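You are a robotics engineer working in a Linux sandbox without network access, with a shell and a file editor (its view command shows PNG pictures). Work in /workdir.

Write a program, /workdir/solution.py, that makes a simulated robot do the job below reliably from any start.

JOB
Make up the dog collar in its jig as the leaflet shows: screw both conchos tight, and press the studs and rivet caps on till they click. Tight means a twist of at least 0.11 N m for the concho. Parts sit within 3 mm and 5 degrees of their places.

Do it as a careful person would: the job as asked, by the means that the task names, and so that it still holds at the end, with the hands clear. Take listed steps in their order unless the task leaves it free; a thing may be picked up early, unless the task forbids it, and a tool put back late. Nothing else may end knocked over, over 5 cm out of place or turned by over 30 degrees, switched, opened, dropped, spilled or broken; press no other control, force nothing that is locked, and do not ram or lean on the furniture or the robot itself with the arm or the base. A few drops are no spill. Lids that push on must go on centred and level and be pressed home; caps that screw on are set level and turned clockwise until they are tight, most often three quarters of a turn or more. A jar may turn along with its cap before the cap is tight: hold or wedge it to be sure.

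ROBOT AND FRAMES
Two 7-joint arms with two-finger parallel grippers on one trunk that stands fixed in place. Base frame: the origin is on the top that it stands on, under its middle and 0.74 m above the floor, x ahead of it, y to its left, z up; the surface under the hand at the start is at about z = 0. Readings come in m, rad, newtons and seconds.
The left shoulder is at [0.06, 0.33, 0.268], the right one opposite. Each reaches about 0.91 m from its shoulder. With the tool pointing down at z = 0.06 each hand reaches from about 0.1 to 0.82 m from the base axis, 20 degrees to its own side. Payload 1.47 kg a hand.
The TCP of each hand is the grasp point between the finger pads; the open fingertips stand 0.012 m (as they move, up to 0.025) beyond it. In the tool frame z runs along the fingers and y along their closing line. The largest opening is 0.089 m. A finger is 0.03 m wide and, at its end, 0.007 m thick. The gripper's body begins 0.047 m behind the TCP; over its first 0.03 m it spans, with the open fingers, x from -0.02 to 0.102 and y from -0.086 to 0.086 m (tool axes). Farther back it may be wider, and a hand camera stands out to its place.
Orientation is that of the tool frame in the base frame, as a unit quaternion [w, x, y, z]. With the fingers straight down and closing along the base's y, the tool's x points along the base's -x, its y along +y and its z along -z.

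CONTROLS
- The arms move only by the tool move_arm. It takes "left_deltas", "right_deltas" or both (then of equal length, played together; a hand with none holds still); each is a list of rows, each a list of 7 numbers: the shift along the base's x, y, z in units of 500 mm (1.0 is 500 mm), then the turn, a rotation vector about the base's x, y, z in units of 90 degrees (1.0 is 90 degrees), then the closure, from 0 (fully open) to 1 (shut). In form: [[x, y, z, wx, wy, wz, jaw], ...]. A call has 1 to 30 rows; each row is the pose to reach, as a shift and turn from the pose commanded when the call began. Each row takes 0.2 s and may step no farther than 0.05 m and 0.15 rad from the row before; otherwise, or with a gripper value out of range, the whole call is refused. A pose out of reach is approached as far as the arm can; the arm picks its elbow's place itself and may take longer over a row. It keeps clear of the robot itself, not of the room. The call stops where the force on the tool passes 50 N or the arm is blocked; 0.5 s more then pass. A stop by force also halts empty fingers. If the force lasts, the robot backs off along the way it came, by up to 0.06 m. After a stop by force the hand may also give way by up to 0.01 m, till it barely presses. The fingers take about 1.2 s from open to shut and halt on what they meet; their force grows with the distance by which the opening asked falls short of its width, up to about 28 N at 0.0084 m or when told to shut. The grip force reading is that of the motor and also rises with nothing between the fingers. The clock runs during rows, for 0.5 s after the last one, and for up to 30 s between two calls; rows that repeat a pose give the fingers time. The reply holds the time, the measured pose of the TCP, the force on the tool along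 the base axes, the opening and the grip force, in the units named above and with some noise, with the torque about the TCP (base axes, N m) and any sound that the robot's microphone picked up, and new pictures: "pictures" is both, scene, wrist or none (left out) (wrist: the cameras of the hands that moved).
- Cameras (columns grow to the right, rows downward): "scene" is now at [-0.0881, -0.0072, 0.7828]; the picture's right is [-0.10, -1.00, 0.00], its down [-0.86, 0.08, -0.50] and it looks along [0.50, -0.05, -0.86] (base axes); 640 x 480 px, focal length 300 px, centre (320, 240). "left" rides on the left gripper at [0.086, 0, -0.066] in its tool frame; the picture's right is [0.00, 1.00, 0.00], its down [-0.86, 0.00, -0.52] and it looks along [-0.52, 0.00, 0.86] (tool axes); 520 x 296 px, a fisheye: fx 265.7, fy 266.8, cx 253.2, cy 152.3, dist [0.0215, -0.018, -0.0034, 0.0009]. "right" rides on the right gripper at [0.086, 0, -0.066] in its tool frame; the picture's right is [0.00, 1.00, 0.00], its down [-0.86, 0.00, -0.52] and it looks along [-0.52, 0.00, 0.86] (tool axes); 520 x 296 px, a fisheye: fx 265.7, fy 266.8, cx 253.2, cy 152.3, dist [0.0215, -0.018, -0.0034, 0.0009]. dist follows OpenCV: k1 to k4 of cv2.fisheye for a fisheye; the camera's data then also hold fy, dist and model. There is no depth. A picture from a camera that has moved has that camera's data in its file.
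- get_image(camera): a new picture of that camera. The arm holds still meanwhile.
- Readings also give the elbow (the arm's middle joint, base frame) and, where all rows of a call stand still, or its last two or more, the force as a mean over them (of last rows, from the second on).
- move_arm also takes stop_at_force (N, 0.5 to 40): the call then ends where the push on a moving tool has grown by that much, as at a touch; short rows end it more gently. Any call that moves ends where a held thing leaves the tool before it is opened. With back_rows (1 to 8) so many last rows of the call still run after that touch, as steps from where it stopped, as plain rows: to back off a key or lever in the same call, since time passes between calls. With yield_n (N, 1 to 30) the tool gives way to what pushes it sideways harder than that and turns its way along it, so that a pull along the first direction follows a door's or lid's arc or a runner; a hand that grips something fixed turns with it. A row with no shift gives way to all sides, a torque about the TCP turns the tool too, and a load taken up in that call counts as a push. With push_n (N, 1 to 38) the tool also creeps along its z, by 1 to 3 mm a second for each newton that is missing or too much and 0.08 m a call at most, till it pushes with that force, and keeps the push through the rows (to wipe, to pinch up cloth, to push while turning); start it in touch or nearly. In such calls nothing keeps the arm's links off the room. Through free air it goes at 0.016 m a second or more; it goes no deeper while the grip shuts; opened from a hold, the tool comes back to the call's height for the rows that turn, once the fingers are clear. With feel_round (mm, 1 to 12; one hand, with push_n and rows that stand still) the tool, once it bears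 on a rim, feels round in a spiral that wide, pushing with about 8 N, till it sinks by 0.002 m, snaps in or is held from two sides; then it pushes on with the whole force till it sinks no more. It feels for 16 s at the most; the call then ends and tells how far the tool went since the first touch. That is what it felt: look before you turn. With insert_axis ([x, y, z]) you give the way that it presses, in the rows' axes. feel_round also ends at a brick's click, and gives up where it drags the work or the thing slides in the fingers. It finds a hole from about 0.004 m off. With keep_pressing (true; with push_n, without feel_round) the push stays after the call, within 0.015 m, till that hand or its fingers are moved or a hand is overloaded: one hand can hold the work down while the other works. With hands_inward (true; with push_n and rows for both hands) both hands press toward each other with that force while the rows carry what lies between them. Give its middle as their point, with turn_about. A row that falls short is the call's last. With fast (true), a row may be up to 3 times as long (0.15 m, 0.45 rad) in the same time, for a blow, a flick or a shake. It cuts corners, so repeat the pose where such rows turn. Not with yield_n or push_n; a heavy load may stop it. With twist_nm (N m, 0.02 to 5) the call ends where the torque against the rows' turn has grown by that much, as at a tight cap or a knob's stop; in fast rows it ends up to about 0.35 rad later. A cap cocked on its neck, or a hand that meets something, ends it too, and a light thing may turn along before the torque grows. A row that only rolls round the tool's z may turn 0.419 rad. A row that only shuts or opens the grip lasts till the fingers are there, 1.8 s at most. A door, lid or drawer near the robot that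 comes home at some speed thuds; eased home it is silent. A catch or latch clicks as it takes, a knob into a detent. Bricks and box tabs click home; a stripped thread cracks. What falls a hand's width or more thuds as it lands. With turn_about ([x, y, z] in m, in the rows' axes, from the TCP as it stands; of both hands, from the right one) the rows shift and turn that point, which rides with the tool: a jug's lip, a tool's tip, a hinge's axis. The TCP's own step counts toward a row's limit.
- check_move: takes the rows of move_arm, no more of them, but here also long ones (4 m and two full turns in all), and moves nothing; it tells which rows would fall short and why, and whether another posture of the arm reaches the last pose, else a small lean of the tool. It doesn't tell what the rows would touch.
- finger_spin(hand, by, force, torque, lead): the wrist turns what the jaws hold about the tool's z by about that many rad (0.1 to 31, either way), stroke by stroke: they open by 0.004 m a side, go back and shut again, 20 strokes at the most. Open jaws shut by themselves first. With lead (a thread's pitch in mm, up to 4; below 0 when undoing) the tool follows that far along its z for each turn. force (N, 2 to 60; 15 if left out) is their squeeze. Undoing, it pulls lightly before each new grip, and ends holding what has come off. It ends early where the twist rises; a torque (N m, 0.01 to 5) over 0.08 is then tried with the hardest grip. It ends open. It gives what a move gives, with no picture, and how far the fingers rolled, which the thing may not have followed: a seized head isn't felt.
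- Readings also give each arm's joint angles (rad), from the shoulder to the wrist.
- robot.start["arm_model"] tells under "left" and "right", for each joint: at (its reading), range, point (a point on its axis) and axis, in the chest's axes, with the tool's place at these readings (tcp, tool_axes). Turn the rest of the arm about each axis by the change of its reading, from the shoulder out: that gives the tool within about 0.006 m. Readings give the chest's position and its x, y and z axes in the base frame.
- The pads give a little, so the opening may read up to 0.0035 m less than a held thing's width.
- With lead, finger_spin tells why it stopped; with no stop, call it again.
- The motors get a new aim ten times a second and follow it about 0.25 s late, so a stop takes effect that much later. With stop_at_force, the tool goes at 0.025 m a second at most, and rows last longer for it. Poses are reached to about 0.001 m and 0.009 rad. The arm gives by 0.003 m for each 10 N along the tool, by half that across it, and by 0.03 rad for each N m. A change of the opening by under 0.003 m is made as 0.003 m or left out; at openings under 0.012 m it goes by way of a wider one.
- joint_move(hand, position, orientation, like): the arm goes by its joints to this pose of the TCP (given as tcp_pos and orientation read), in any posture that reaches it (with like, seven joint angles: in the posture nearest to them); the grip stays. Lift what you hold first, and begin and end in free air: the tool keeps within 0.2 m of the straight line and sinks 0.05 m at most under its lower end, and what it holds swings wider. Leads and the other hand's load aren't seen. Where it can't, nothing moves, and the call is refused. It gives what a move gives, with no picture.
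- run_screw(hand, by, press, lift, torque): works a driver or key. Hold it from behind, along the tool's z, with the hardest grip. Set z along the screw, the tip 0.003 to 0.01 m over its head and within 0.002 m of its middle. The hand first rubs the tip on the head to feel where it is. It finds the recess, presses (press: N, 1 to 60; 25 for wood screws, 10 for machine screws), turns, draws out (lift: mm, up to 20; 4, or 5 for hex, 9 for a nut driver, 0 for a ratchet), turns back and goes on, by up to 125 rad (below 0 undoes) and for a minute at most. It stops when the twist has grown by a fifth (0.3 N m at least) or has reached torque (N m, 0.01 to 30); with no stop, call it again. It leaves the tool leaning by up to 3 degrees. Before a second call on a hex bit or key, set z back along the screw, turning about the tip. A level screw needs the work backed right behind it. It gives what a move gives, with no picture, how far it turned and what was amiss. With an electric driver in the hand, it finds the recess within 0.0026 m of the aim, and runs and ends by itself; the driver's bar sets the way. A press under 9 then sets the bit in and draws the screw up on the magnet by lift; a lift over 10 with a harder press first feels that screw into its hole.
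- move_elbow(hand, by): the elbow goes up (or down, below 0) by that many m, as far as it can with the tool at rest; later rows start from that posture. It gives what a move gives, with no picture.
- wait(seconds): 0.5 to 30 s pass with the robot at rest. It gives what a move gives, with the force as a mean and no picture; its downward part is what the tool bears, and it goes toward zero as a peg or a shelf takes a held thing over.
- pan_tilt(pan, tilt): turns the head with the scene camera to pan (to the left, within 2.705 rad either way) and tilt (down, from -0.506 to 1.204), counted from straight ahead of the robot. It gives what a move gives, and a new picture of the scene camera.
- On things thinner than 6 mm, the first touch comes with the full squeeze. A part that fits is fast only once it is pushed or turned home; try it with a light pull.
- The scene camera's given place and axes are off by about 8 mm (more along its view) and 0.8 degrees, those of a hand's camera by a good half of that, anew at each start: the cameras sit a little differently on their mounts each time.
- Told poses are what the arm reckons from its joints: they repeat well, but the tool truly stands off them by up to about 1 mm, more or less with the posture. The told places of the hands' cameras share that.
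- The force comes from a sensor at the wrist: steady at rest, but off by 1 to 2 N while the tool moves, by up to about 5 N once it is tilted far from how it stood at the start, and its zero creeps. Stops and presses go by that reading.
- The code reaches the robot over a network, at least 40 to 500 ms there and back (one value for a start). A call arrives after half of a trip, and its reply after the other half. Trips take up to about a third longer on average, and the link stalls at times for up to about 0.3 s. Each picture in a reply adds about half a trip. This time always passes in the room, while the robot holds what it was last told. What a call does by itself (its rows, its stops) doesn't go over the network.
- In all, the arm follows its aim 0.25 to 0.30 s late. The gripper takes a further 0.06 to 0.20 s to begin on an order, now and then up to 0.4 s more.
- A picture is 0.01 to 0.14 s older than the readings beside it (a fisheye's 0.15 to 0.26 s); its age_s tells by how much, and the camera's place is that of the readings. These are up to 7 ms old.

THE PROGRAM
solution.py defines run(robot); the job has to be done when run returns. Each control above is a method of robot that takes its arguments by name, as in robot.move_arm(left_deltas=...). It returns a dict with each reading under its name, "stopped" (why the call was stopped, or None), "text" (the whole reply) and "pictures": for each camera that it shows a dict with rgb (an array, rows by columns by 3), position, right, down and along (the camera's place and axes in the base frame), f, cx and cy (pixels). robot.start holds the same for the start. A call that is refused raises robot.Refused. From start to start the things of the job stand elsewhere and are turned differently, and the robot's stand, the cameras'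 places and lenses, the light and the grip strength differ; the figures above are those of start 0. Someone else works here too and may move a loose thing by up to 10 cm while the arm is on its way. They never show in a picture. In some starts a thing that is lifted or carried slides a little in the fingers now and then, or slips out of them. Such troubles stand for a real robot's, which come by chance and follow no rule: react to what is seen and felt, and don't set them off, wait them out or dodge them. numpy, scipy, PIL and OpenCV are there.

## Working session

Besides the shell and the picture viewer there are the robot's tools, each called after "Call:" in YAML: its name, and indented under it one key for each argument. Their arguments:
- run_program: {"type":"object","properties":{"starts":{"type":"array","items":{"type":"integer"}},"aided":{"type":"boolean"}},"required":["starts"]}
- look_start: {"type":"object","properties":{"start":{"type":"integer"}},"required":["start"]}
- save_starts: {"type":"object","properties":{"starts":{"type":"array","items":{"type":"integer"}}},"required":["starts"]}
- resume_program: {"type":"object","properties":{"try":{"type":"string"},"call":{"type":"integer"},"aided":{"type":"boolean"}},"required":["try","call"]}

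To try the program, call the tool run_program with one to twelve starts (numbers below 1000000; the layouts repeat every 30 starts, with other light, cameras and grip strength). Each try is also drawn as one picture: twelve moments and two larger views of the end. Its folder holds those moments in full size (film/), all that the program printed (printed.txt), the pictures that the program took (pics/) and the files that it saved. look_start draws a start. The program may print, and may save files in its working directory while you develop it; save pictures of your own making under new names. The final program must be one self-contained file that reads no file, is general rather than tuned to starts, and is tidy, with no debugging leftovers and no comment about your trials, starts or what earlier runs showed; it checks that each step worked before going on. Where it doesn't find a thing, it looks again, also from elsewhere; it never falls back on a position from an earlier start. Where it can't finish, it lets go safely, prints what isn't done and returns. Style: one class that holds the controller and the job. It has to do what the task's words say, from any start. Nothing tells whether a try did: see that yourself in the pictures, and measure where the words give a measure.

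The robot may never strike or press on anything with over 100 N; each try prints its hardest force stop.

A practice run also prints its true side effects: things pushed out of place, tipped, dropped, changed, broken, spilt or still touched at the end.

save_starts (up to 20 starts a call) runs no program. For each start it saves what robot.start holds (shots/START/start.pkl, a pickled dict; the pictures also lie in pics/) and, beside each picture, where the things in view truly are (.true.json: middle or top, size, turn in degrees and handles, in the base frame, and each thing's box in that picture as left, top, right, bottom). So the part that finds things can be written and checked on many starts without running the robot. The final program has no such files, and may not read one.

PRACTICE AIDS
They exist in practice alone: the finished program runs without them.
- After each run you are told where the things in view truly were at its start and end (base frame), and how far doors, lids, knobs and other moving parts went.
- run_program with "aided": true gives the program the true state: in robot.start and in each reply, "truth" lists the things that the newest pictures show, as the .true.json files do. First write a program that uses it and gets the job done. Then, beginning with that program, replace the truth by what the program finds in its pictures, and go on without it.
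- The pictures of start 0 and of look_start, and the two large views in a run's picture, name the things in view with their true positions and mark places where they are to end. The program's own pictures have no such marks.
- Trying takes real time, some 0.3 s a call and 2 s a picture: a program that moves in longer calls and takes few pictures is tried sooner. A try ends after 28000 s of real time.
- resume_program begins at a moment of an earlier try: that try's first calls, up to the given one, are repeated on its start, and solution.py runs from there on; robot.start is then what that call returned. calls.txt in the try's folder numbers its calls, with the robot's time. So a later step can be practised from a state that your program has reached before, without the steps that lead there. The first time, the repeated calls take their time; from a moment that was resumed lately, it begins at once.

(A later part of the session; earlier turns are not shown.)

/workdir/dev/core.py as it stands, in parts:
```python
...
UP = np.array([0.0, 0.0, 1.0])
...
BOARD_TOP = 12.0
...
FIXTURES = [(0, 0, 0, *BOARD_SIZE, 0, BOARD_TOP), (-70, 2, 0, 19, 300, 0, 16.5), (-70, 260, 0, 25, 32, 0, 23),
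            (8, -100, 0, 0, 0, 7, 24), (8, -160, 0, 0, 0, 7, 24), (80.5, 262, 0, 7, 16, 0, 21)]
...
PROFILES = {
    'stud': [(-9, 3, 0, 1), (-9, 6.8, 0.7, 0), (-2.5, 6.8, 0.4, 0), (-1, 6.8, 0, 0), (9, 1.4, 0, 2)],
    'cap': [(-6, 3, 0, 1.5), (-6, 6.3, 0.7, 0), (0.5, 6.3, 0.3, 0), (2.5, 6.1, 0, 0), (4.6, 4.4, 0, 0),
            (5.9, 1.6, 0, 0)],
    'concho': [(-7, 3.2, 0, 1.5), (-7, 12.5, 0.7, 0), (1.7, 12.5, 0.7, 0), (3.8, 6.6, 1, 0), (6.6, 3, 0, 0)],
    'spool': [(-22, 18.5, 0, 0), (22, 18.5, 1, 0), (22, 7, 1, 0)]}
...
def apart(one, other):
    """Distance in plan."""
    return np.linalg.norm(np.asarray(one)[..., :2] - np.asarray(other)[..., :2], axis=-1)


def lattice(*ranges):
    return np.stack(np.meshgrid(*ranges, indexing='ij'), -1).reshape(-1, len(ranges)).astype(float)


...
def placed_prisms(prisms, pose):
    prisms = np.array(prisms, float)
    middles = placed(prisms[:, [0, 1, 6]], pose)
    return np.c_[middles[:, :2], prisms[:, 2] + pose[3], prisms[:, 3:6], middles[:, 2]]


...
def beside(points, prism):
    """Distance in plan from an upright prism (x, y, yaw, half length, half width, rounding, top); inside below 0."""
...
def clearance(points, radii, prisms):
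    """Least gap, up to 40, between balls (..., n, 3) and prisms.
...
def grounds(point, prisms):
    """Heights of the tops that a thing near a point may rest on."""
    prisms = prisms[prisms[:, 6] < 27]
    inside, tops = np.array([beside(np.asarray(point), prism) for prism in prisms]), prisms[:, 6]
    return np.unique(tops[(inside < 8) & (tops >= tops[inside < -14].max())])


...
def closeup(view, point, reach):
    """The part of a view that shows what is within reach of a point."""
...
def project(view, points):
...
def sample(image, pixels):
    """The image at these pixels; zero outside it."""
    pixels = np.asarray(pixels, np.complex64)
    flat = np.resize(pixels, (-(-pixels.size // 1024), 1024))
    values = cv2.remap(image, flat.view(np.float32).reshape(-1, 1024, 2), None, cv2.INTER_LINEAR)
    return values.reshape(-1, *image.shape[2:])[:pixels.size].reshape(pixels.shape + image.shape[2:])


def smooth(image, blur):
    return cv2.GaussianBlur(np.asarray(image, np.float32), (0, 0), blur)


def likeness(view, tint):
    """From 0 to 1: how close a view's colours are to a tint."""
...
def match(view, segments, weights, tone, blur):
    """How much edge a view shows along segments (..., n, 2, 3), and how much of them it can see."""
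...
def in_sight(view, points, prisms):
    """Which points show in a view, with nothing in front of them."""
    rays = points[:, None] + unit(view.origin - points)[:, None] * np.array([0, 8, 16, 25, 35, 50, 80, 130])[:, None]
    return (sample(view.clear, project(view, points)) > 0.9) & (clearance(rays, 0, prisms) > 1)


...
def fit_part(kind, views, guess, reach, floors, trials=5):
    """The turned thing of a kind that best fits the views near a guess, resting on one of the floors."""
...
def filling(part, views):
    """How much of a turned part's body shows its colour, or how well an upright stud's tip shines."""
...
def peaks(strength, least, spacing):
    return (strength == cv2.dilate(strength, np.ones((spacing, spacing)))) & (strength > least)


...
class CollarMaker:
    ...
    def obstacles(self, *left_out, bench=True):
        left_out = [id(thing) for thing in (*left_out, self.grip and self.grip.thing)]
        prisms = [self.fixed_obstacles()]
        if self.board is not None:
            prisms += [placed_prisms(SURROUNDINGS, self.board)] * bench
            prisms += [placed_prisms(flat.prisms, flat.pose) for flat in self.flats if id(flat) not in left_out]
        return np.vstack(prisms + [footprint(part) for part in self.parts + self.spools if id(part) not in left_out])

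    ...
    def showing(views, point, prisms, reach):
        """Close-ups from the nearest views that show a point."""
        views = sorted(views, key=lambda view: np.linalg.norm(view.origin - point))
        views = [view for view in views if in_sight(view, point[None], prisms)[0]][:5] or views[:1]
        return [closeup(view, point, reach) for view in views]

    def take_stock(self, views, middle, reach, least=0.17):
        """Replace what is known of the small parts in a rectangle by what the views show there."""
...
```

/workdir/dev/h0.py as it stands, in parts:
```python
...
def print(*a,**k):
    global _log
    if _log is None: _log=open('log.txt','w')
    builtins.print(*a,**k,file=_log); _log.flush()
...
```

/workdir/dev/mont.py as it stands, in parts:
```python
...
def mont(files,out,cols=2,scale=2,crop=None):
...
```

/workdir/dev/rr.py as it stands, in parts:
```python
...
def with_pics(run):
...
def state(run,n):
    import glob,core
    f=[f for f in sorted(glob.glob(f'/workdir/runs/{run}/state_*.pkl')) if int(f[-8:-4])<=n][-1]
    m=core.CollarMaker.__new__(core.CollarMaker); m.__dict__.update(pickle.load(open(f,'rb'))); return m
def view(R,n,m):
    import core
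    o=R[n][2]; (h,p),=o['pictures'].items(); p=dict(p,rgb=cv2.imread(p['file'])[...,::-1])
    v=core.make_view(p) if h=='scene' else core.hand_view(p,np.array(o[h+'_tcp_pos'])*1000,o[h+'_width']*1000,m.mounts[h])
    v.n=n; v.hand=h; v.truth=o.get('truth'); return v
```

```bash
cd /workdir; grep -v "^ *[0-9]* *move_arm\|^ *[0-9]* *joint_move" runs/034_start226/log.txt | cut -c1-220 | head -120
```

```text
== 0 t=0 cpu=0 survey
    mount q 1.16 [329.1  -4.6   0. ] [0.2 0.  0. ]
    mount q 1.26 [331.3  -4.8   0. ] [-0.1  0.   0. ]
    fit bright 7 q 1.05 moved [-2.7 -4.8  0. ] [-0.2  0.   0. ]
 board [331.3  -4.8   0. ] [-0.1  0.   0. ] leaflet [550.1 -54.3   0. ] [ -4.2   0.  -59. ] mounts [-3.   1.3  3.6  0.2  0.4  0.1] [ 2.7 -3.9 -1.9 -0.1 -0.5  0. ]
   <stud [335.4 -52.5  18.8] tilt 90 az 63 q 0.41 d 0.40>
   <stud [ 411.4 -288.8   18.8] tilt 90 az 5 q 0.50 d 0.36>
   <stud [ 374.  -288.7   18.8] tilt 90 az 18 q 0.45 d 0.24>
   <stud [313.3 320.1  18.8] tilt 90 az 89 q 0.32 d 0.89>
   <stud [ 457.9 -317.4    8.7] tilt 153 az -30 q 0.51 d 0.59>
   <stud [500.3 150.1   6.8] tilt 90 az 6 q 0.36 d 0.91>
   <cap [ 459.5 -126.5    6. ] tilt 0 az -121 q 0.39 d 0.71>
   <cap [ 474.2 -199.5    6. ] tilt 0 az 25 q 0.54 d 0.61>
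   <concho [346.2  -2.7  19.3] tilt 1 az -23 q 0.65 d 0.59>
   <concho [ 376.9 -330.8   19.3] tilt 1 az 43 q 0.67 d 0.48>
   <stud [ 275.7 -269.2   18.8] tilt 90 az 72 q 0.17 d 0.00>
   <spool [ 230.8 -430.7   22.1] tilt 0 az 44 q 1.39 d 0.00>
   <spool [ 300.7 -430.8   22. ] tilt 0 az 102 q 1.26 d 0.00>
   <spool [ 370.8 -430.8   22.2] tilt 1 az 173 q 1.09 d 0.00>
== 48 t=112 cpu=75 lay strap
    fit bright 1 q 1.53 moved [-0.6  0.3  0. ] [0. 0. 0.]
 closed 54 right aim [413.7  -4.7  44.3] at [413.9  -4.5  44.6] x [-0.0, -1.0, 0.0] width 32.8 for 33.0
 holds strap [ 0.2  0.  19.1] w 33 sink 2.5 lean 0.0 margin 9.0 direct True [0.0, 0.0, -1.0]
    fit bright 1 q 1.42 moved [-0.1 -0.3  0.1] [-0.1 -0.1  0. ]
    fit bright red 1 q 0.96 moved [-0.4  1.1 -0.1] [0.1 0.  0. ]
 register 58 [330.9  -3.8  -0. ] [0. 0. 0.] change [-0.4  1.1 -0. ] [0.1 0.  0. ]
 felt 61 True calls 2 aim [260.9   8.6  42.5] at [260.9   8.7  42.5] entered<44.0 grip [ 0.5  0.1 19. ]
 let go 62 at [260.9   8.7  42.5] lean -0 strap F [-0.4, 0.3, 0.0]
    fit bright 2 q 1.36 moved [ 0.2  0.1 -1.7] [-0.1  0.  -1.9]
    fit bright red 2 q 0.96 moved [ 0.1 -0.7 -0.5] [-0.1  0.   0. ]
 register 67 [330.9  -4.5  -0. ] [-0.  0.  0.] change [ 0.1 -0.7  0. ] [-0.1  0.   0. ]
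== 67 t=178 cpu=78 make_room cap on post 5
== 67 t=178 cpu=78 lay plate
    fit yellow 1 q 0.92 moved [-0.   0.2  0. ] [0. 0. 0.]
 closed 73 right aim [339.3  70.3  36.4] at [339.7  70.1  36.7] x [1.0, -0.0, 0.0] width 72.1 for 72.6
 holds plate [-0.4 -0.  13.7] w 73 sink 2.5 lean 0.0 margin 9.0 direct True [0.0, 0.0, -1.0]
    fit yellow 1 q 0.42 moved [ 0.3 -0.   0. ] [-0.1  0.   0. ]
    fit bright 1 q 1.04 moved [-0.5 -0.3 -0.5] [-0.1  0.   0. ]
 register 77 [330.4  -4.8  -0. ] [-0.1  0.   0. ] change [-0.5 -0.3  0. ] [-0.1  0.   0. ]
 felt 80 True calls 2 aim [260.8   7.3  39.2] at [260.7   7.   38.9] entered<40.7 grip [-0.4 -0.  13.7]
 let go 81 at [260.7   7.   38.9] lean 0 plate F [-0.5, 0.1, 0.3]
    fit yellow 2 q 0.88 moved [-0.3  0.  -1.9] [-0.3  0.8 -2.7]
    fit bright 2 q 1.32 moved [ 0.5 -0.2 -0.2] [0. 0. 0.]
 register 86 [330.9  -5.   -0. ] [-0.1  0.   0. ] change [ 0.5 -0.2  0. ] [0. 0. 0.]
== 86 t=211 cpu=79 fasten cap on post 5
 examined 92 <cap [ 458.6 -126.5    6.2] tilt 2 az 125 q 0.73 d 0.66> 
 closed 98 right aim [ 468.1 -125.5   26.5] at [ 468.  -125.4   26.4] x [-1.0, -0.08, 0.0] width 12.8 for 12.6
 holds [ 8.9  0.  20.2] [0.0, 0.0, -1.0] direct True margin 9.0
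    fit bright 1 q 1.39 moved [0.2 0.2 0.5] [0. 0. 0.]
 register 101 [331.1  -4.7   0. ] [-0.  0.  0.] change [0.2 0.2 0. ] [0. 0. 0.]
 gauged 104 1.0
 felt 106 True calls 2 aim [261.1  22.2  49.7] at [261.   22.4  50.3] entered<53.2 grip [ 9.1  0.  21.2]
 let go 107 at [261.   22.4  50.3] lean 0 <cap [261.   31.6  24.5] tilt 0 az -90 q 0.73 d 0.66> F [-0.3, 0.1, 0.1]
 pressed 116 True covered True  [-0.2  0.2  5.1] [0.1 0.3 8.4] [-0.4  0.1 12.1] [-0.3  0.9 16. ]
== 116 t=270 cpu=81 make_room cap on post 6
== 116 t=270 cpu=81 fasten cap on post 6
 examined 122 <cap [ 474.1 -199.2    6. ] tilt 0 az 153 q 0.67 d 0.62> 
 closed 128 right aim [ 474.3 -198.3   26.4] at [ 474.3 -198.    26.6] x [0.06, -1.0, 0.0] width 12.8 for 12.6
 holds [ 0.3  0.  20.6] [0.0, 0.0, -1.0] direct True margin 9.0
    fit bright 1 q 1.38 moved [0.1 0.6 0.7] [0. 0. 0.]
 register 131 [331.1  -4.2   0. ] [-0.  0.  0.] change [0.1 0.6 0. ] [0. 0. 0.]
 gauged 134 -0.2
 felt 136 True calls 2 aim [261.1 -15.5  48.9] at [261.1 -15.   49.6] entered<52.4 grip [ 0.7  0.  20.4]
 let go 137 at [261.1 -15.   49.6] lean 0 <cap [261.1 -15.7  24.5] tilt 0 az 45 q 0.67 d 0.62> F [-0.3, 0.2, 0.4]
 pressed 146 True covered True  [-0.1  0.   3.7] [-1.4  0.2  9.3] [ 0.1  0.3 12.3] [ 0.3 -0.1 14.6]
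== 146 t=327 cpu=84 make_room concho on post 3
== 146 t=327 cpu=84 lay rosette
    fit red 1 q 1.28 moved [-0.2 -0.4  0. ] [0. 0. 0.]
 closed 152 right aim [ 339.  -105.3   43.1] at [ 339.2 -105.6   43.3] x [-0.0, -1.0, 0.0] width 36.0 for 35.5
 holds rosette [-0.3  0.  19.3] w 36 sink 2.5 lean 0.0 margin 9.0 direct True [0.0, 0.0, -1.0]
    fit red 1 q 0.67 moved [-0.4  1.7  0. ] [0. 0. 0.]
    fit bright 1 q 1.25 moved [-0.5  0.2  0.6] [0. 0. 0.]
 register 156 [330.6  -4.    0. ] [-0.  0.  0.] change [-0.5  0.2  0. ] [0. 0. 0.]
 felt 159 True calls 2 aim [261.  102.   45.8] at [261.  102.1  46. ] entered<47.3 grip [-2.   0.4 19.3]
 let go 160 at [261.  102.1  46. ] lean 0 rosette F [-0.4, -0.1, 0.4]
    fit red 2 q 1.03 moved [ 0.2 -0.7 -2. ] [ 0.  -2.3 -1.2]
    fit bright 2 q 1.23 moved [ 0.4 -0.4 -0.4] [0. 0. 0.]
 register 165 [331.   -4.3  -0. ] [0. 0. 0.] change [ 0.4 -0.4 -0. ] [0. 0. 0.]
== 165 t=364 cpu=87 fasten concho on post 3
 examined 171 <concho [346.7  -2.7  19. ] tilt 0 az 112 q 0.74 d 0.38> 
 closed 177 right aim [346.9  -2.9  38.3] at [346.8  -2.6  38. ] x [-0.14, -0.99, 0.0] width 24.8 for 25.0
 holds [ 0.3  0.  19. ] [0.0, 0.0, -1.0] direct True margin 9.0
    fit bright 1 q 1.31 moved [-0.1  0.9  0. ] [-0.  0.  0.]
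 register 180 [330.8  -3.4   0. ] [-0.  0.  0.] change [-0.1  0.9  0. ] [-0.  0.  0.]
 gauged 183 0.7
 felt 185 True calls 2 aim [260.9 104.2  50.2] at [260.3 104.   51.3] entered<53.2 grip [-0.5  0.  19.7]
 let go 186 at [260.3 104.   51.3] lean -0 <concho [260.3 104.5  24.5] tilt 0 az -135 q 0.74 d 0.38> F [-0.4, -0.1, 0.4]
   . 190 finger_spin [261.  103.1  53.1] [-0.3, 0.1, 0.0] fingers rolled: 13.998 | strokes: 6
   . 194 finger_spin [261.2 103.3  52.7] [-0.2, 0.1, 0.1] fingers rolled: 10.28 | strokes: 6 | stopped: the twist at the wrist rose to the torque asked for
== 196 t=525 cpu=91 make_room concho on post 8
== 196 t=525 cpu=91 lay rosette
    fit red 1 q 1.26 moved [-0.1 -0.2  0. ] [0. 0. 0.]
 closed 202 right aim [ 339.1 -165.    43.1] at [ 339.5 -164.9   43.2] x [0.71, -0.71, 0.0] width 36.0 for 35.5
 holds rosette [-0.2  0.  19.2] w 36 sink 2.5 lean 0.0 margin 9.0 direct True [0.0, 0.0, -1.0]
    fit red 1 q 1.04 moved [ 0.3 -0.4  0. ] [0. 0. 0.]
    fit bright 1 q 1.09 moved [ 0.1 -0.6 -0.2] [0.1 0.  0. ]
 register 206 [331.   -3.9  -0. ] [0. 0. 0.] change [ 0.1 -0.6 -0. ] [0.1 0.  0. ]
 felt 209 True calls 2 aim [260.9 -87.8  45.7] at [261.  -88.4  45.4] entered<47.2 grip [ 0.2  0.1 19.2]
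 let go 210 at [261.  -88.4  45.4] lean 0 rosette F [-0.2, 0.1, 0.3]
    fit red 2 q 1.10 moved [-0.5  1.3 -1.6] [ 0.  -3.4 -1.1]
    fit bright 2 q 1.21 moved [ 0.2 -0.2 -0.2] [-0.1  0.   0. ]
 register 215 [331.2  -4.2  -0. ] [-0.1  0.   0. ] change [ 0.2 -0.2  0. ] [-0.1  0.   0. ]
== 215 t=559 cpu=94 fasten concho on post 8
!! SETBACK 227 fasten fetch examine examine the concho is not where it was expected
== 227 t=586 cpu=103 fasten concho on post 8
!! SETBACK 283 fasten next_part no concho is to be seen
== 283 t=722 cpu=149 fasten concho on post 8
!! SETBACK 323 fasten fetch examine examine the concho is not where it was expected
== 323 t=846 cpu=170 fasten concho on post 8
!! SETBACK 363 fasten fetch examine examine the concho is not where it was expected
== 363 t=948 cpu=194 fasten concho on post 8
!! SETBACK 419 fasten next_part no concho is to be seen
== 419 t=1078 cpu=240 fasten concho on post 8
!! SETBACK 459 fasten fetch examine examine the concho is not where it was expected
== 459 t=1207 cpu=264 fasten concho on post 8
!! SETBACK 515 fasten next_part no concho is to be seen
== 515 t=1344 cpu=313 fasten concho on post 8
!! SETBACK 571 fasten next_part no concho is to be seen
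== 571 t=1505 cpu=372 fasten concho on post 8
!! SETBACK 611 fasten fetch examine examine the concho is not where it was expected
```

```bash
cd /workdir; cat dev/rr.py; cat dev/t_pics.py; cat dev/mont.py; ls runs/034_start226/pics | sed -n 55,100p | tr '\n' ' '; sed -n 420,620p dev/core.py
```

```text
"""dev: read records"""
import pickle,sys,numpy as np,cv2
np.set_printoptions(precision=1,suppress=True,linewidth=200)
def load(run):
    out={}
    with open(f'/workdir/runs/{run}/rec.pkl','rb') as f:
        while True:
            try: n,name,kw,o=pickle.load(f); out[n]=(name,kw,o)
            except EOFError: return out
def hand_of(kw): return kw.get('hand') or ('left' if 'left_deltas' in kw else 'right')
def line(n,name,kw,o):
    h=hand_of(kw)
    if 'refused' in o: return f'{n} {name} REFUSED'
    rows=kw.get(h+'_deltas'); opt={k:v for k,v in kw.items() if k not in(h+'_deltas','hand','position','orientation','like')}
    d=f'{len(rows)}r{np.array(rows[-1][:3])*500}' if rows else ''
    odd=[l[:70] for l in o['text'].split('\n') if not l.startswith(('time','left','right','chest','head','truth','picture'))]
    return f"{n} {o['time']:.1f} {h[0]} {name[:5]} {d} {opt or ''} p{np.array(o[h+'_tcp_pos'])*1000} F{np.array(o[h+'_wrist_force'])} w{o[h+'_width']*1000:.1f} g{o[h+'_gripper_force']} {' | '.join(odd)}".replace('  ',' ').replace('[ ','[')
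if __name__=='__main__':
    R=load(sys.argv[1])
    for r in sys.argv[2:]:
        a,b=map(int,r.split('-'))
        for n in range(a,b+1):
            if n in R: print(line(n,*R[n]))
        print()
def with_pics(run):
    import glob,os
    R=load(run); fs=sorted(glob.glob(f'/workdir/runs/{run}/pics/*.png'),key=lambda f:int(os.path.basename(f).split('_')[0]))
    fs=[f for f in fs if not os.path.basename(f).startswith('000_')]
    ns=[(n,c) for n in sorted(R)[1:] for c in R[n][2].get('pictures',{})]
    fs=fs[len(fs)-len(ns):]
    for (n,c),f in zip(ns,fs):
        assert c in os.path.basename(f); R[n][2]['pictures'][c]['file']=f
    return R
def state(run,n):
    import glob,core
    f=[f for f in sorted(glob.glob(f'/workdir/runs/{run}/state_*.pkl')) if int(f[-8:-4])<=n][-1]
    m=core.CollarMaker.__new__(core.CollarMaker); m.__dict__.update(pickle.load(open(f,'rb'))); return m
def view(R,n,m):
    import core
    o=R[n][2]; (h,p),=o['pictures'].items(); p=dict(p,rgb=cv2.imread(p['file'])[...,::-1])
    v=core.make_view(p) if h=='scene' else core.hand_view(p,np.array(o[h+'_tcp_pos'])*1000,o[h+'_width']*1000,m.mounts[h])
    v.n=n; v.hand=h; v.truth=o.get('truth'); return v
import json,glob,sys,os
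from core import *
np.set_printoptions(precision=2,suppress=True,linewidth=200)
for f in sorted(glob.glob(f'/workdir/runs/{sys.argv[1]}/pics/*.json')):
    n=int(os.path.basename(f)[:3])
    if int(sys.argv[2])<=n<=int(sys.argv[3]) and 'true' not in f:
        d=json.load(open(f)); A=np.array([d['right'],d['down'],d['along']]).T; T=A@CAMERA_AXES.T
        print(os.path.basename(f),(np.array(d['position'])*1000-A@CAMERA_OFFSET).round(),T[:,0])
import sys,cv2,numpy as np,os
def mont(files,out,cols=2,scale=2,crop=None):
    ims=[]
    for f in files:
        im=cv2.imread(f) if isinstance(f,str) else f.copy()
        if crop: im=im[crop[1]:crop[3],crop[0]:crop[2]]
        im=cv2.resize(im,None,fx=scale,fy=scale,interpolation=cv2.INTER_CUBIC)
        if isinstance(f,str): cv2.putText(im,os.path.basename(f)[:-4],(3,14),0,0.5,(0,255,255),1)
        ims.append(im)
    H=max(i.shape[0] for i in ims);W=max(i.shape[1] for i in ims)
    ims=[cv2.copyMakeBorder(i,0,H-i.shape[0]+2,0,W-i.shape[1]+2,cv2.BORDER_CONSTANT) for i in ims]
    while len(ims)%cols: ims.append(np.zeros_like(ims[0]))
    cv2.imwrite(out,np.vstack([np.hstack(ims[i:i+cols]) for i in range(0,len(ims),cols)]))
if __name__=='__main__':
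    out,cols,scale=sys.argv[1],int(sys.argv[2]),float(sys.argv[3])
    a=sys.argv[4:];crop=None
    if ',' in a[0]: crop=[int(v) for v in a[0].split(',')];a=a[1:]
    mont(a,out,cols,scale,crop)
088_right.json 088_right.png 091_right.json 091_right.png 100_right.json 100_right.png 108_right.json 108_right.png 110_right.json 110_right.png 112_right.json 112_right.png 115_right.json 115_right.png 117_right.json 117_right.png 120_right.json 120_right.png 128_right.json 128_right.png 147_right.json 147_right.png 149_right.json 149_right.png 151_right.json 151_right.png 154_right.json 154_right.png 161_right.json 161_right.png 180_right.json 180_right.png 189_right.json 189_right.png 197_right.json 197_right.png 199_right.json 199_right.png 201_right.json 201_right.png 203_right.json 203_right.png 206_right.json 206_right.png 208_right.json 208_right.png     """From 0 to 1: small white spots. A stud on its base mirrors the bench, and only its tip shines."""
    if 'glints' not in view.cache:
        pale = view.rgb.min(-1)
        view.cache['glints'] = np.clip(smooth(pale, 0.7) / (smooth(pale, 3) + 5) - 1, 0, 1) * likeness(view, 'stud')
    return view.cache['glints']


def edges(view, tone, blur):
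    """Edges at twice the picture's size, evened out in contrast, with the clear area as third plane.

    With a tone they are its gradient; without one, colour edges of either sign, their angle doubled.
    """
    if (tone, blur) not in view.cache:
        rgb = cv2.resize(np.float32(view.rgb), None, fx=2, fy=2, interpolation=cv2.INTER_CUBIC).clip(0)
        mixes = [TONES[tone]] if tone else [(0.33, 0.33, 0.33), (1, -1, 0), (0, 1, -1)]
        planes = smooth(rgb @ np.float32(mixes).T, 2 * blur)
        slope = (cv2.Sobel(planes, -1, 1, 0) + 1j * cv2.Sobel(planes, -1, 0, 1)) * (blur + 0.6) / 4
        if not tone:
            slope = np.sum(slope ** 2, -1)
            slope /= np.sqrt(np.abs(slope)) + 1e-6
        level = np.sqrt(smooth(np.abs(slope) ** 2, 4 + 2 * blur)) + 1 + 0.02 * smooth(rgb[..., 1], 8)
        clear = cv2.resize(view.clear, None, fx=2, fy=2)
        slope *= clear / level
        view.cache[tone, blur] = np.int16(np.dstack([slope.real, slope.imag, clear]) * EDGE_UNIT)
    return view.cache[tone, blur]


def match(view, segments, weights, tone, blur):
    """How much edge a view shows along segments (..., n, 2, 3), and how much of them it can see."""
    ends = project(view, segments)
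    along = ends[..., 1] - ends[..., 0]
    across = -1j * along / (np.abs(along) + 1e-6)
    across = across if tone else across ** 2
    found = sample(edges(view, tone, blur), ends.sum(-1) + 0.5 + 0.5j) / np.float32(EDGE_UNIT)
    response = found[..., 0] * across.real + found[..., 1] * across.imag
    return np.array([np.sum(weights * response, -1), np.sum(weights * found[..., 2], -1)])


def cover(view, outline, poses, tint, depth):
    """How much more of a tint lies in a band inside an outline than in one outside it."""
    inward = np.cross(UP, unit(outline[:, 1] - outline[:, 0])) * depth
    bands = outline.mean(1) + np.array([1, 0.35, -0.35, -1])[:, None, None] * inward
    return sample(likeness(view, tint), project(view, placed(bands, poses))).mean(-1) @ [0.5, 0.5, -0.5, -0.5]


def in_sight(view, points, prisms):
    """Which points show in a view, with nothing in front of them."""
    rays = points[:, None] + unit(view.origin - points)[:, None] * np.array([0, 8, 16, 25, 35, 50, 80, 130])[:, None]
    return (sample(view.clear, project(view, points)) > 0.9) & (clearance(rays, 0, prisms) > 1)


# Fitting

def scan(score, candidates):
    return np.concatenate([score(batch) for batch in np.array_split(candidates, 1 + len(candidates) // 1000)])


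def climb(score, start, spread, rounds=12, count=120):
    """The parameters near start that score best, by a cross-entropy search."""
    random = np.random.default_rng(0)
    middle, shape = np.array(start, float), np.diag(spread)
    weights = np.log(count // 5 + 0.5) - np.log(np.arange(count // 5) + 1)
    weights /= weights.sum()
    for _ in range(rounds):
        steps = random.standard_normal((count, len(shape))) @ shape
        best = steps[np.argsort(-score(middle + steps))[:len(weights)]]
        middle += weights @ best
        shape = np.linalg.qr(np.vstack([0.3 * shape, np.sqrt(weights)[:, None] * best]), 'r')
    return middle


def as_seen(model, pose, view):
    """A drawing's segments as a view sees them near a pose, and their weights."""
    eye = (view.origin - pose[:3]) @ frame(pose)
    sight = eye - model.segments.mean(1)
    side_shows = np.sum(np.cross(model.segments[:, 1] - model.segments[:, 0], UP) * sight, 1) > 0
    weights = np.minimum(180 / np.linalg.norm(sight, axis=1), 1) ** 2
    return model.segments - (side_shows * model.skirt)[:, None, None] * UP, weights


def fit_drawings(models, views, guess, spread):
    """The pose, about a spread off a guess at most, that fits drawings to views, and how well they fit."""
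    seen = [(view, model.tone, *as_seen(model, guess, view)) for view in views for model in models]
    spread = np.array(spread, float)

    def tally(poses, blur):
        return sum(match(view, placed(segments, poses), weights, tone, blur) for view, tone, segments, weights in seen)

    def score(poses, blur):
        return tally(poses, blur)[0] - 0.5 * np.sum(((poses - guess) / (spread + 1e-9)) ** 2, 1)

    pose = climb(lambda poses: score(poses, 1.5), guess, spread, 10, 200)
    pose = climb(lambda poses: score(poses, 0.5), pose, spread / 4, 12)
    found, visible = tally(pose[None], 0.5)[:, 0]
    return pose, found / (visible + 2)


def fit_fallen(flat, views, guess, prisms):
    """The pose of a flat part that may lean on something, and how well it fits."""
    starts = guess + lattice([0], [0], [-4, 4], [0], [-5, 0, 5], [-5, 0, 5]) * flat.sway
    pose, _ = max((fit_drawings([flat.look], views, start, 3 * flat.sway) for start in starts), key=lambda fit: fit[1])
    slides = pose + np.outer(np.arange(-70, 71), np.r_[frame(pose)[:, 1], 0, 0, 0])
    scores = sum(match(view, placed(flat.look.segments, slides), 1.0, flat.look.tone, 1.0)[0] for view in views)
    pose, quality = fit_drawings([flat.look], views, slides[np.argmax(scores)], 2 * flat.sway)
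    for top in grounds(pose[:3], prisms) + flat.thickness:
        if np.abs(placed(flat.look.rim, pose)[..., 2] - top).max() < 2:
            pose = np.array([*pose[:2], top, pose[3], 0, 0])
    lowest = min(placed(flat.look.rim[:, 0] - flat.thickness * UP, pose), key=lambda point: point[2])
    pose[2] += max(grounds(lowest, prisms)[0] - lowest[2], 0)
    return pose, quality


def fit_mount(model, views, board):
    """The error of a hand camera's mount, and the board's pose, from views of the racked board.

    The first four views differ by a turn of the wrist alone.
    """
    shifts = []
    steps = np.arange(-42, 43, 2.0)
    candidates = lattice(steps, steps, [-12, -8, -4, 0, 4, 8, 12], [0], [0], [0])
    for view in views[:4]:
        segments, weights = as_seen(model, board, view)
        near = weights > 0.45

        def score(changes):
            return match(view, placed(segments[near], board + changes), 1.0, model.tone, 1.5)[0]

        shifts.append(climb(score, candidates[np.argmax(scan(score, candidates))], [2, 2, 3, 0.015, 0, 0], 8))
    shifts = np.array(shifts)
    system = np.vstack([np.c_[-view.axes, np.eye(3)[:, :2]] for view in views[:4]])
    offsets = np.linalg.lstsq(system, shifts[:, :3].ravel(), rcond=None)[0]
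    board = board + [*offsets[3:], 0, np.median(shifts[:, 3]), 0, 0]
    seen = [(view, *as_seen(model, board, view)) for view in views]
    moves = np.eye(6)[[0, 1, 3]]

    def tally(errors, blur):
        total = 0
        for view, segments, _ in seen:
            points = placed(segments, board + errors[:, 6:] @ moves)
            local = ((points - view.origin) @ view.axes).reshape(len(errors), -1, 3) - errors[:, None, :3]
            points = (local @ rotation(errors[:, 3:6]) @ view.axes.T + view.origin).reshape(points.shape)
            total = total + match(view, points, 1.0, model.tone, blur)
        return total

    spread = np.array([1.5, 1.5, 1.5, 0.01, 0.01, 0.01, 1.5, 1.5, 0.005])
    best = climb(lambda errors: tally(errors, 1.5)[0], np.r_[offsets[:3], np.zeros(6)], spread, 20)
    best = climb(lambda errors: tally(errors, 0.5)[0], best, spread / 3, 25)
    found, visible = tally(best[None], 0.5)[:, 0]
    return best[:6], board + best[6:] @ moves, found / (visible + 2)


def part_match(kind, views, poses, blur, count=16):
    """Score and quality of a turned thing at poses (middle, axis)."""
    total = 0
    for view in views:
        outline, spots = contour(kind, poses[:, :3], unit(poses[:, 3:]), view.origin, count)
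        total = total + match(view, *outline, None, blur)
        if spots[1].size:
            total = total + match(view, *spots, 'bright', blur)
    found, visible = total
    return (found - 0.25 * visible) / len(views), found / (visible + 5)


def fit_part(kind, views, guess, reach, floors, trials=5):
    """The turned thing of a kind that best fits the views near a guess, resting on one of the floors."""
    resting = np.radians(RESTING_TILTS[kind])
    axes = np.vstack([tilted(tilt, np.linspace(0, 2 * np.pi, 1 + int(18 * np.sin(tilt)), endpoint=False))
                      for tilt in np.r_[resting, np.radians(LEANING_TILTS[kind])]])
    steps = np.arange(-reach, reach + 1, 2.0)
    grid = lattice(guess[0] + steps, guess[1] + steps, floors, np.arange(len(axes)))
    axes = axes[grid[:, 3].astype(int)]
    starts = np.c_[grid[:, :2], grid[:, 2] + extent(kind, axes, -UP), axes]

    def score(poses, blur, count=16):
        axis = unit(poses[:, 3:])
        afloat = np.abs((poses[:, 2] - extent(kind, axis, -UP))[:, None] - floors).min(1)
        leaning = np.abs(np.arccos(axis[:, 2:]) - resting).min(1)
        return (part_match(kind, views, poses, blur, count)[0] - 2 * np.maximum(afloat - 0.5, 0) ** 2
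                - 4 * np.minimum(leaning / 0.15, 1) - 20 * (np.linalg.norm(poses[:, 3:], axis=1) - 1) ** 2)

    scores, found = scan(lambda poses: score(poses, 1.0, 10), starts), []
    for _ in range(trials):
        start = starts[np.argmax(scores)]
        scores[(axes @ start[3:] > 0.85) & (np.linalg.norm(starts[:, :3] - start[:3], axis=1) < 5)] = -np.inf
        found.append(climb(lambda poses: score(poses, 0.6), start, [1, 1, 0.5, 0.1, 0.1, 0.06], 7, 50))
    found = np.array(found)
    scores = score(found, 0.4)
    best = climb(lambda poses: score(poses, 0.4), found[np.argmax(scores)], [0.3, 0.3, 0.3, 0.04, 0.04, 0.04], 7, 80)
    rival = np.max(scores[unit(found[:, 3:]) @ unit(best[3:]) < 0.85], initial=0)
    part = SimpleNamespace(kind=kind, centre=best[:3], axis=unit(best[3:]), score=scores.max(),
                           doubt=rival / max(scores.max(), 1))
    part.quality = part_match(kind, views, best[None], 0.4)[1][0] * (filling(part, views) if kind in TINTS else 1)
    heights = floors + extent(kind, part.axis, -UP)
    part.centre = at_height(part.centre, heights[np.argmin(np.abs(heights - part.centre[2]))])
    return part


def merit(part):
    return part.quality * np.sqrt(max(part.score, 0))
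```

```bash
cd /workdir; sed -n 620,660p dev/core.py; cat > dev/t_226.py <<'E'
from rr import *
from core import *
from mont import mont
np.set_printoptions(precision=2,suppress=True,linewidth=200)
R=with_pics('034_start226'); m=state('034_start226',215)
ns=[n for n in range(216,228) if R[n][2].get('pictures')]
V=[view(R,n,m) for n in ns]; P=np.array([376.5,-330,19.])
ims=[]
for v in V:
    c=closeup(v,P,40); ims.append(cv2.resize(np.ascontiguousarray(c.rgb[...,::-1]),(300,300),interpolation=cv2.INTER_CUBIC))
    px=project(v,P); print(v.n,v.tcp,px, v.rgb[int(px.imag)-3:int(px.imag)+3,int(px.real)-3:int(px.real)+3].mean((0,1)))
mont(ims,'/workdir/dev/out.png',3,1)
for k in (V[:3],V[3:]):
    prisms=m.obstacles(*m.parts,bench=False)
    p=fit_part('concho',m.showing(k,P,prisms,36),P,4,grounds(P,prisms)); print(p.centre,p.axis,p.quality,p.score,filling(p,m.showing(k,P,prisms,36)))
    m=state('034_start226',215); m.take_stock(k,P,(45,45)); print([(q.kind,q.centre,round(q.quality,2)) for q in m.parts if apart(q.centre,P)<70])
E
dev/py t_226.py
```

```text
def skin(part, trim, share):
    """Points on a turned part, between ends trimmed by so much, at a share of its radius."""
    height, radius, _, _ = np.array(PROFILES[part.kind], float).T
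    levels = np.linspace(height[0] + trim + 0.01, height[-1] - 2 * trim - 0.01, 7)
    rings = [circle(0, share * np.interp(level, height, radius), 16)[:, 0] + level * UP for level in levels]
    return part.centre + Rotation.align_vectors([part.axis], [UP])[0].apply(np.vstack(rings))


def filling(part, views):
    """How much of a turned part's body shows its colour, or how well an upright stud's tip shines."""
    body = skin(part, 1, 0.8)
    found, visible = np.sum([[sample(plane, project(view, body)).sum()
                              for plane in (likeness(view, part.kind), view.clear)] for view in views], 0)
    tip = part.centre + PROFILES['stud'][-1][0] * part.axis + lattice([-0.8, 0, 0.8], [-0.8, 0, 0.8], [0])
    shine = np.mean([sample(glints(view), project(view, tip)).max() for view in views])
    return max(found / (visible + 2), min(1.3 * shine, 0.7) * (part.kind == 'stud' and part.axis[2] > 0.9))


def peaks(strength, least, spacing):
    return (strength == cv2.dilate(strength, np.ones((spacing, spacing)))) & (strength > least)


def find_rough(score, xs, ys, yaws, z=0.0, pitch=0.0):
    """The best pose in a range, and its score."""
    poses = lattice(xs, ys, [z], yaws, [0], [pitch])
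    pose = climb(score, poses[np.argmax(scan(score, poses))], [4, 4, 0, 0.02, 0, 0])
    return pose, score(pose[None])[0]


class CollarMaker:
    """Works with one hand at a time; a step that goes wrong raises RuntimeError and is tried afresh."""

    def __init__(self, robot):
        self.robot = robot
        self.faults = (RuntimeError, robot.Refused)
        self.state = robot.start
        self.arms = robot.start['arm_model']
        self.chest = np.array(robot.start['chest position']) * 1000
        self.hand, self.aim, self.opening = None, None, FULL_OPENING
        self.mounts = {hand: np.zeros(6) for hand in HANDS}
217 [ 377.3 -295.5   87.4] (252.31229+112.56979j) [ 53.22 150.92 143.75]
219 [ 431.9 -305.2   87.1] (321.3993+207.03421j) [ 68.03 139.67 139.17]
221 [ 351.  -275.8   87. ] (321.8407+205.50891j) [ 90.08 123.25 122.31]
223 [ 394.2 -300.7  168.8] (251.45923+146.49156j) [ 71.67 158.75 157.36]
225 [ 351.7 -374.   169. ] (196.42284+113.90991j) [ 77.67 174.31 170.56]
227 [ 321.9 -305.   169.2] (201.77866+146.73495j) [ 61.33 152.69 149.39]
[ 376.85 -330.24   19.15] [ 0.01 -0.01  1.  ] 0.6790584330257685 106.52746765702145 0.6958125
[('stud', array([ 411.39, -288.6 ,   18.79]), np.float64(0.53)), ('concho', array([ 376.86, -330.24,   19.16]), np.float64(0.68))]
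[ 377.05 -330.69   19.12] [ 0.   -0.01  1.  ] 0.6533737684639755 106.43062613134815 0.68508446
[('stud', array([ 411.44, -289.25,   18.8 ]), np.float64(0.46))]
```

View /workdir/dev/out.png

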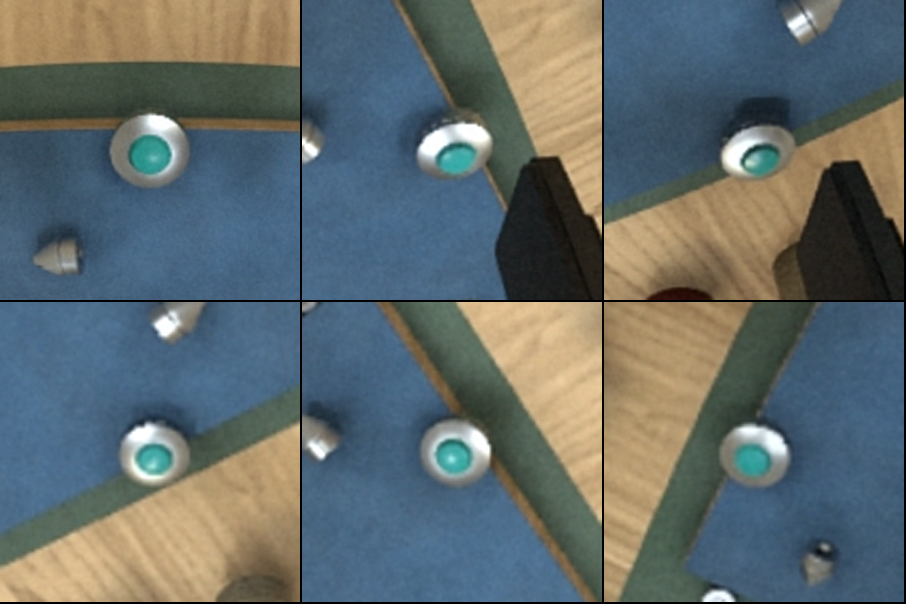

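```bash
cd /workdir; cat > dev/t_226.py <<'E'
from rr import *
from core import *
np.set_printoptions(precision=2,suppress=True,linewidth=200)
R=with_pics('034_start226'); m=state('034_start226',215)
ns=[n for n in range(216,228) if R[n][2].get('pictures')]
V=[view(R,n,m) for n in ns]; P=[p for p in m.parts if p.kind=='concho'][0].centre; middle=P; reach=(45,45)
m.parts=[p for p in m.parts if apart(p.centre,P)>45]
prisms=m.obstacles(bench=False)
xs, ys = (middle[axis] + np.arange(-reach[axis] - 30, reach[axis] + 30, 1.5) for axis in (0, 1))
for margin in (0,4,8):
  plan = lattice(xs, ys, [7]).reshape(len(xs), len(ys), 3)
  board, collar = placed_prisms(FIXTURES[:2], m.board)
  plan[...,2]+=BOARD_TOP*(beside(plan,board)<margin); print('margin',margin)
  for v in V:
    alike=sample(likeness(v,'concho'),project(v,plan)); solid = cv2.morphologyEx(alike, cv2.MORPH_OPEN, np.ones((4, 4)), anchor=(1, 1))
    s=smooth(solid, 0.42 * 12.5) - smooth(alike, 13); f=peaks(s,0.14,7)&(apart(plan,P)<15)
    print('  ',v.n,plan[f],s[f],'off edge',beside(plan[f],board),'sight',in_sight(v,plan[f],prisms),'clear',clearance(plan[f][:,None]-5*UP,0,prisms))
E
dev/py t_226.py
```

```text
margin 0Traceback (most recent call last):
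  File "/workdir/dev/t_226.py", line 17, in <module>
    print('  ',v.n,plan[f],s[f],'off edge',beside(plan[f],board),'sight',in_sight(v,plan[f],prisms),'clear',clearance(plan[f][:,None]-5*UP,0,prisms))
                                                                         ~~~~~~~~^^^^^^^^^^^^^^^^^^
  File "/workdir/dev/core.py", line 468, in in_sight
    return (sample(view.clear, project(view, points)) > 0.9) & (clearance(rays, 0, prisms) > 1)
            ~~~~~~^^^^^^^^^^^^^^^^^^^^^^^^^^^^^^^^^^^
  File "/workdir/dev/core.py", line 400, in sample
    values = cv2.remap(image, flat.view(np.float32).reshape(-1, 1024, 2), None, cv2.INTER_LINEAR)
cv2.error: OpenCV(4.12.0) /io/opencv/modules/imgproc/src/imgwarp.cpp:1703: error: (-215:Assertion failed) !_map1.empty() in function 'remap'
```

```bash
cd /workdir; sed -i "s/^    print('  ',v.n,plan\[f\]/    if not f.any(): print('  ',v.n,'none; max',s[apart(plan,P)<15].max()); continue\n    print('  ',v.n,plan[f]/" dev/t_226.py; dev/py t_226.py
```

```text
margin 0
   217 none; max 0.13755767
   219 [[ 370.92 -335.29    7.  ]] [0.22] off edge [1.53] sight [ True] clear [1.53]
   221 [[ 373.92 -333.79    7.  ]] [0.2] off edge [0.03] sight [False] clear [0.03]
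   223 none; max 0.12725514
   225 none; max 0.13051881
   227 none; max 0.1108564
margin 4
   217 none; max 0.07858427
   219 [[ 373.92 -333.79   19.  ]] [0.16] off edge [0.03] sight [ True] clear [12.]
   221 [[ 375.42 -329.29   19.  ]] [0.15] off edge [-4.47] sight [ True] clear [12.]
   223 none; max 0.091340125
   225 none; max 0.06241639
   227 none; max 0.11376299
margin 8
   217 none; max 0.12423685
   219 [[ 378.42 -335.29   19.  ]] [0.2] off edge [1.52] sight [ True] clear [12.1]
   221 [[ 373.92 -327.79   19.  ]] [0.14] off edge [-5.97] sight [ True] clear [12.]
   223 none; max 0.08926192
   225 none; max 0.07880159
   227 none; max 0.10777086
```

```bash
cd /workdir; cat >> dev/t_226.py <<'E'
from mont import mont
ims=[[],[],[]]
for v in V:
    alike=sample(likeness(v,'concho'),project(v,plan)); solid = cv2.morphologyEx(alike, cv2.MORPH_OPEN, np.ones((4, 4)), anchor=(1, 1))
    ims[0].append(np.ascontiguousarray(sample(v.rgb,project(v,plan))[...,::-1]))
    for k,a in ((1,alike),(2,solid)): ims[k].append(cv2.cvtColor(np.uint8(a*255),cv2.COLOR_GRAY2BGR))
mont(sum(ims,[]),'/workdir/dev/out.png',6,1.8)
E
dev/py t_226.py >/dev/null
```

```text
(no output)
```

View /workdir/dev/out.png

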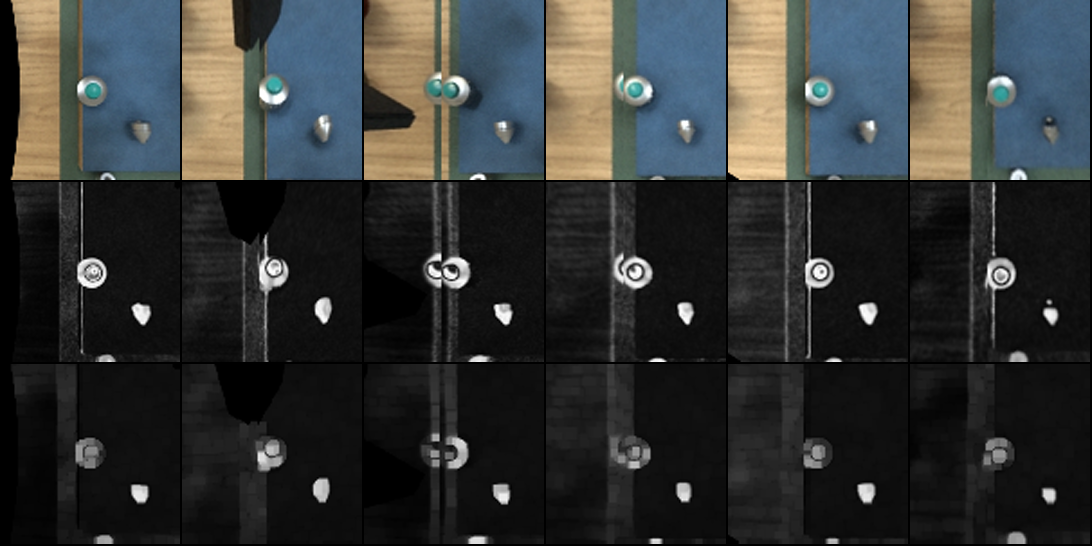

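```bash
cd /workdir; ls runs | tr '\n' ' '; cat > dev/t_cue.py <<'E'
from rr import *
from core import *
import re,glob,os,sys
np.set_printoptions(precision=2,suppress=True,linewidth=200)
def cue(alike,kind,close):
    a=cv2.morphologyEx(alike,cv2.MORPH_CLOSE,np.ones((3,3))) if close else alike
    solid = cv2.morphologyEx(a, cv2.MORPH_OPEN, np.ones((4, 4)), anchor=(1, 1))
    return smooth(solid, 0.42 * PROFILES[kind][1][1]) - smooth(a, 13)
res={}; false={}
for d in sorted(glob.glob('/workdir/runs/03[34]_*')+glob.glob('/workdir/runs/02[6-9]_*')):
    run=os.path.basename(d)
    if not os.path.exists(d+'/state_0000.pkl') or not os.path.exists(d+'/pics'): continue
    try: R=with_pics(run)
    except Exception as e: print(run,e); continue
    n0=0
    for l in open(d+'/log.txt'):
        if l.startswith('== '): n0=int(l.split()[1])
        g=re.match(r' examined (\d+) <(\w+) \[([^\]]*)\] tilt (\d+).* q ([\d.]+)',l)
        if not g or float(g[5])<0.3: continue
        m=state(run,n0); kind=g[2]; P=np.array(g[3].split(),float); up=int(g[4])<30
        V=[view(R,n,m) for n in range(n0+1,int(g[1])+1) if R[n][2].get('pictures')][-3:]
        xs, ys = (P[axis] + np.arange(-75,75,1.5) for axis in (0, 1))
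        plan = lattice(xs, ys, [7]).reshape(len(xs), len(ys), 3); board=placed_prisms(FIXTURES[:1],m.board)[0]
        plan[...,2]+=BOARD_TOP*(beside(plan,board)<0); prisms=m.obstacles(bench=False)
        free=np.all([beside(plan,p)>6 for p in prisms if 13<p[6]<700]+[apart(plan,P)>20,apart(plan,P)<45],0)
        for close in (0,1):
            S=[cue(sample(likeness(v,kind),project(v,plan)),kind,close) for v in V]
            res.setdefault((kind,up,close),[]).append(max(s[apart(plan,P)<8].max() for s in S))
            false.setdefault((kind,close),[]).append(sum((peaks(s,0.14,7)&free).sum() for s in S))
for k,v in sorted(res.items()): print(k,len(v),np.percentile(v,[0,2,10,50,100]))
for k,v in sorted(false.items()): print('false',k,np.mean(v))
E
time dev/py t_cue.py
```

```text
002_start1 004_start0 005_start0 005_start19 005_start5 005_start7 006_start19 006_start2 006_start5 007_start18 007_start4 008_start18 009_start18 010_start18 011_start59 012_start30 012_start32 012_start33 012_start34 012_start37 012_start40 012_start42 012_start46 012_start47 012_start51 012_start57 012_start58 013_start33 013_start57 013_start59 014_start18 014_start9 015_start18 015_start19 015_start21 015_start7 016_start72 016_start77 016_start83 016_start89 017_start72 018_start83 019_start102 019_start107 019_start60 019_start68 019_start71 019_start76 019_start87 019_start88 020_start121 020_start122 020_start123 020_start124 020_start125 020_start126 020_start127 020_start130 020_start133 020_start134 020_start135 020_start147 021_start121 021_start123 021_start124 021_start126 021_start127 021_start130 021_start133 021_start134 021_start135 021_start139 021_start147 021_start152 022_start127 023_start127 024_start123 025_start120 025_start124 025_start127 025_start139 026_start120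 026_start124 026_start127 026_start139 027_start120 028_start120 029_start120 029_start124 029_start127 029_start139 030_start183 030_start187 030_start189 030_start193 030_start200 030_start201 030_start202 030_start204 030_start205 030_start206 031_start183 032_start210 032_start211 032_start212 032_start213 032_start214 032_start215 032_start216 032_start217 032_start218 032_start219 033_start213 033_start219 034_start220 034_start221 034_start222 034_start223 034_start224 034_start225 034_start226 034_start227 034_start228 034_start229 034_start243 ('cap', False, 0) 1 [0.45 0.45 0.45 0.45 0.45]
('cap', False, 1) 1 [0.61 0.61 0.61 0.61 0.61]
('cap', True, 0) 27 [0.25 0.26 0.3  0.41 0.56]
('cap', True, 1) 27 [0.51 0.51 0.54 0.59 0.66]
('concho', False, 0) 1 [0.25 0.25 0.25 0.25 0.25]
('concho', False, 1) 1 [0.38 0.38 0.38 0.38 0.38]
('concho', True, 0) 33 [0.14 0.15 0.18 0.25 0.3 ]
('concho', True, 1) 33 [0.31 0.32 0.35 0.4  0.47]
('stud', False, 0) 92 [0.32 0.33 0.42 0.54 0.7 ]
('stud', False, 1) 92 [0.32 0.38 0.47 0.59 0.73]
('stud', True, 0) 76 [0.12 0.15 0.27 0.38 0.57]
('stud', True, 1) 76 [0.13 0.16 0.27 0.43 0.58]
false ('cap', 0) 0.10714285714285714
false ('cap', 1) 0.10714285714285714
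false ('concho', 0) 0.0
false ('concho', 1) 0.0
false ('stud', 0) 0.047619047619047616
false ('stud', 1) 0.10119047619047619
real	0m14.119s
user	0m13.588s
sys	0m0.381s
```

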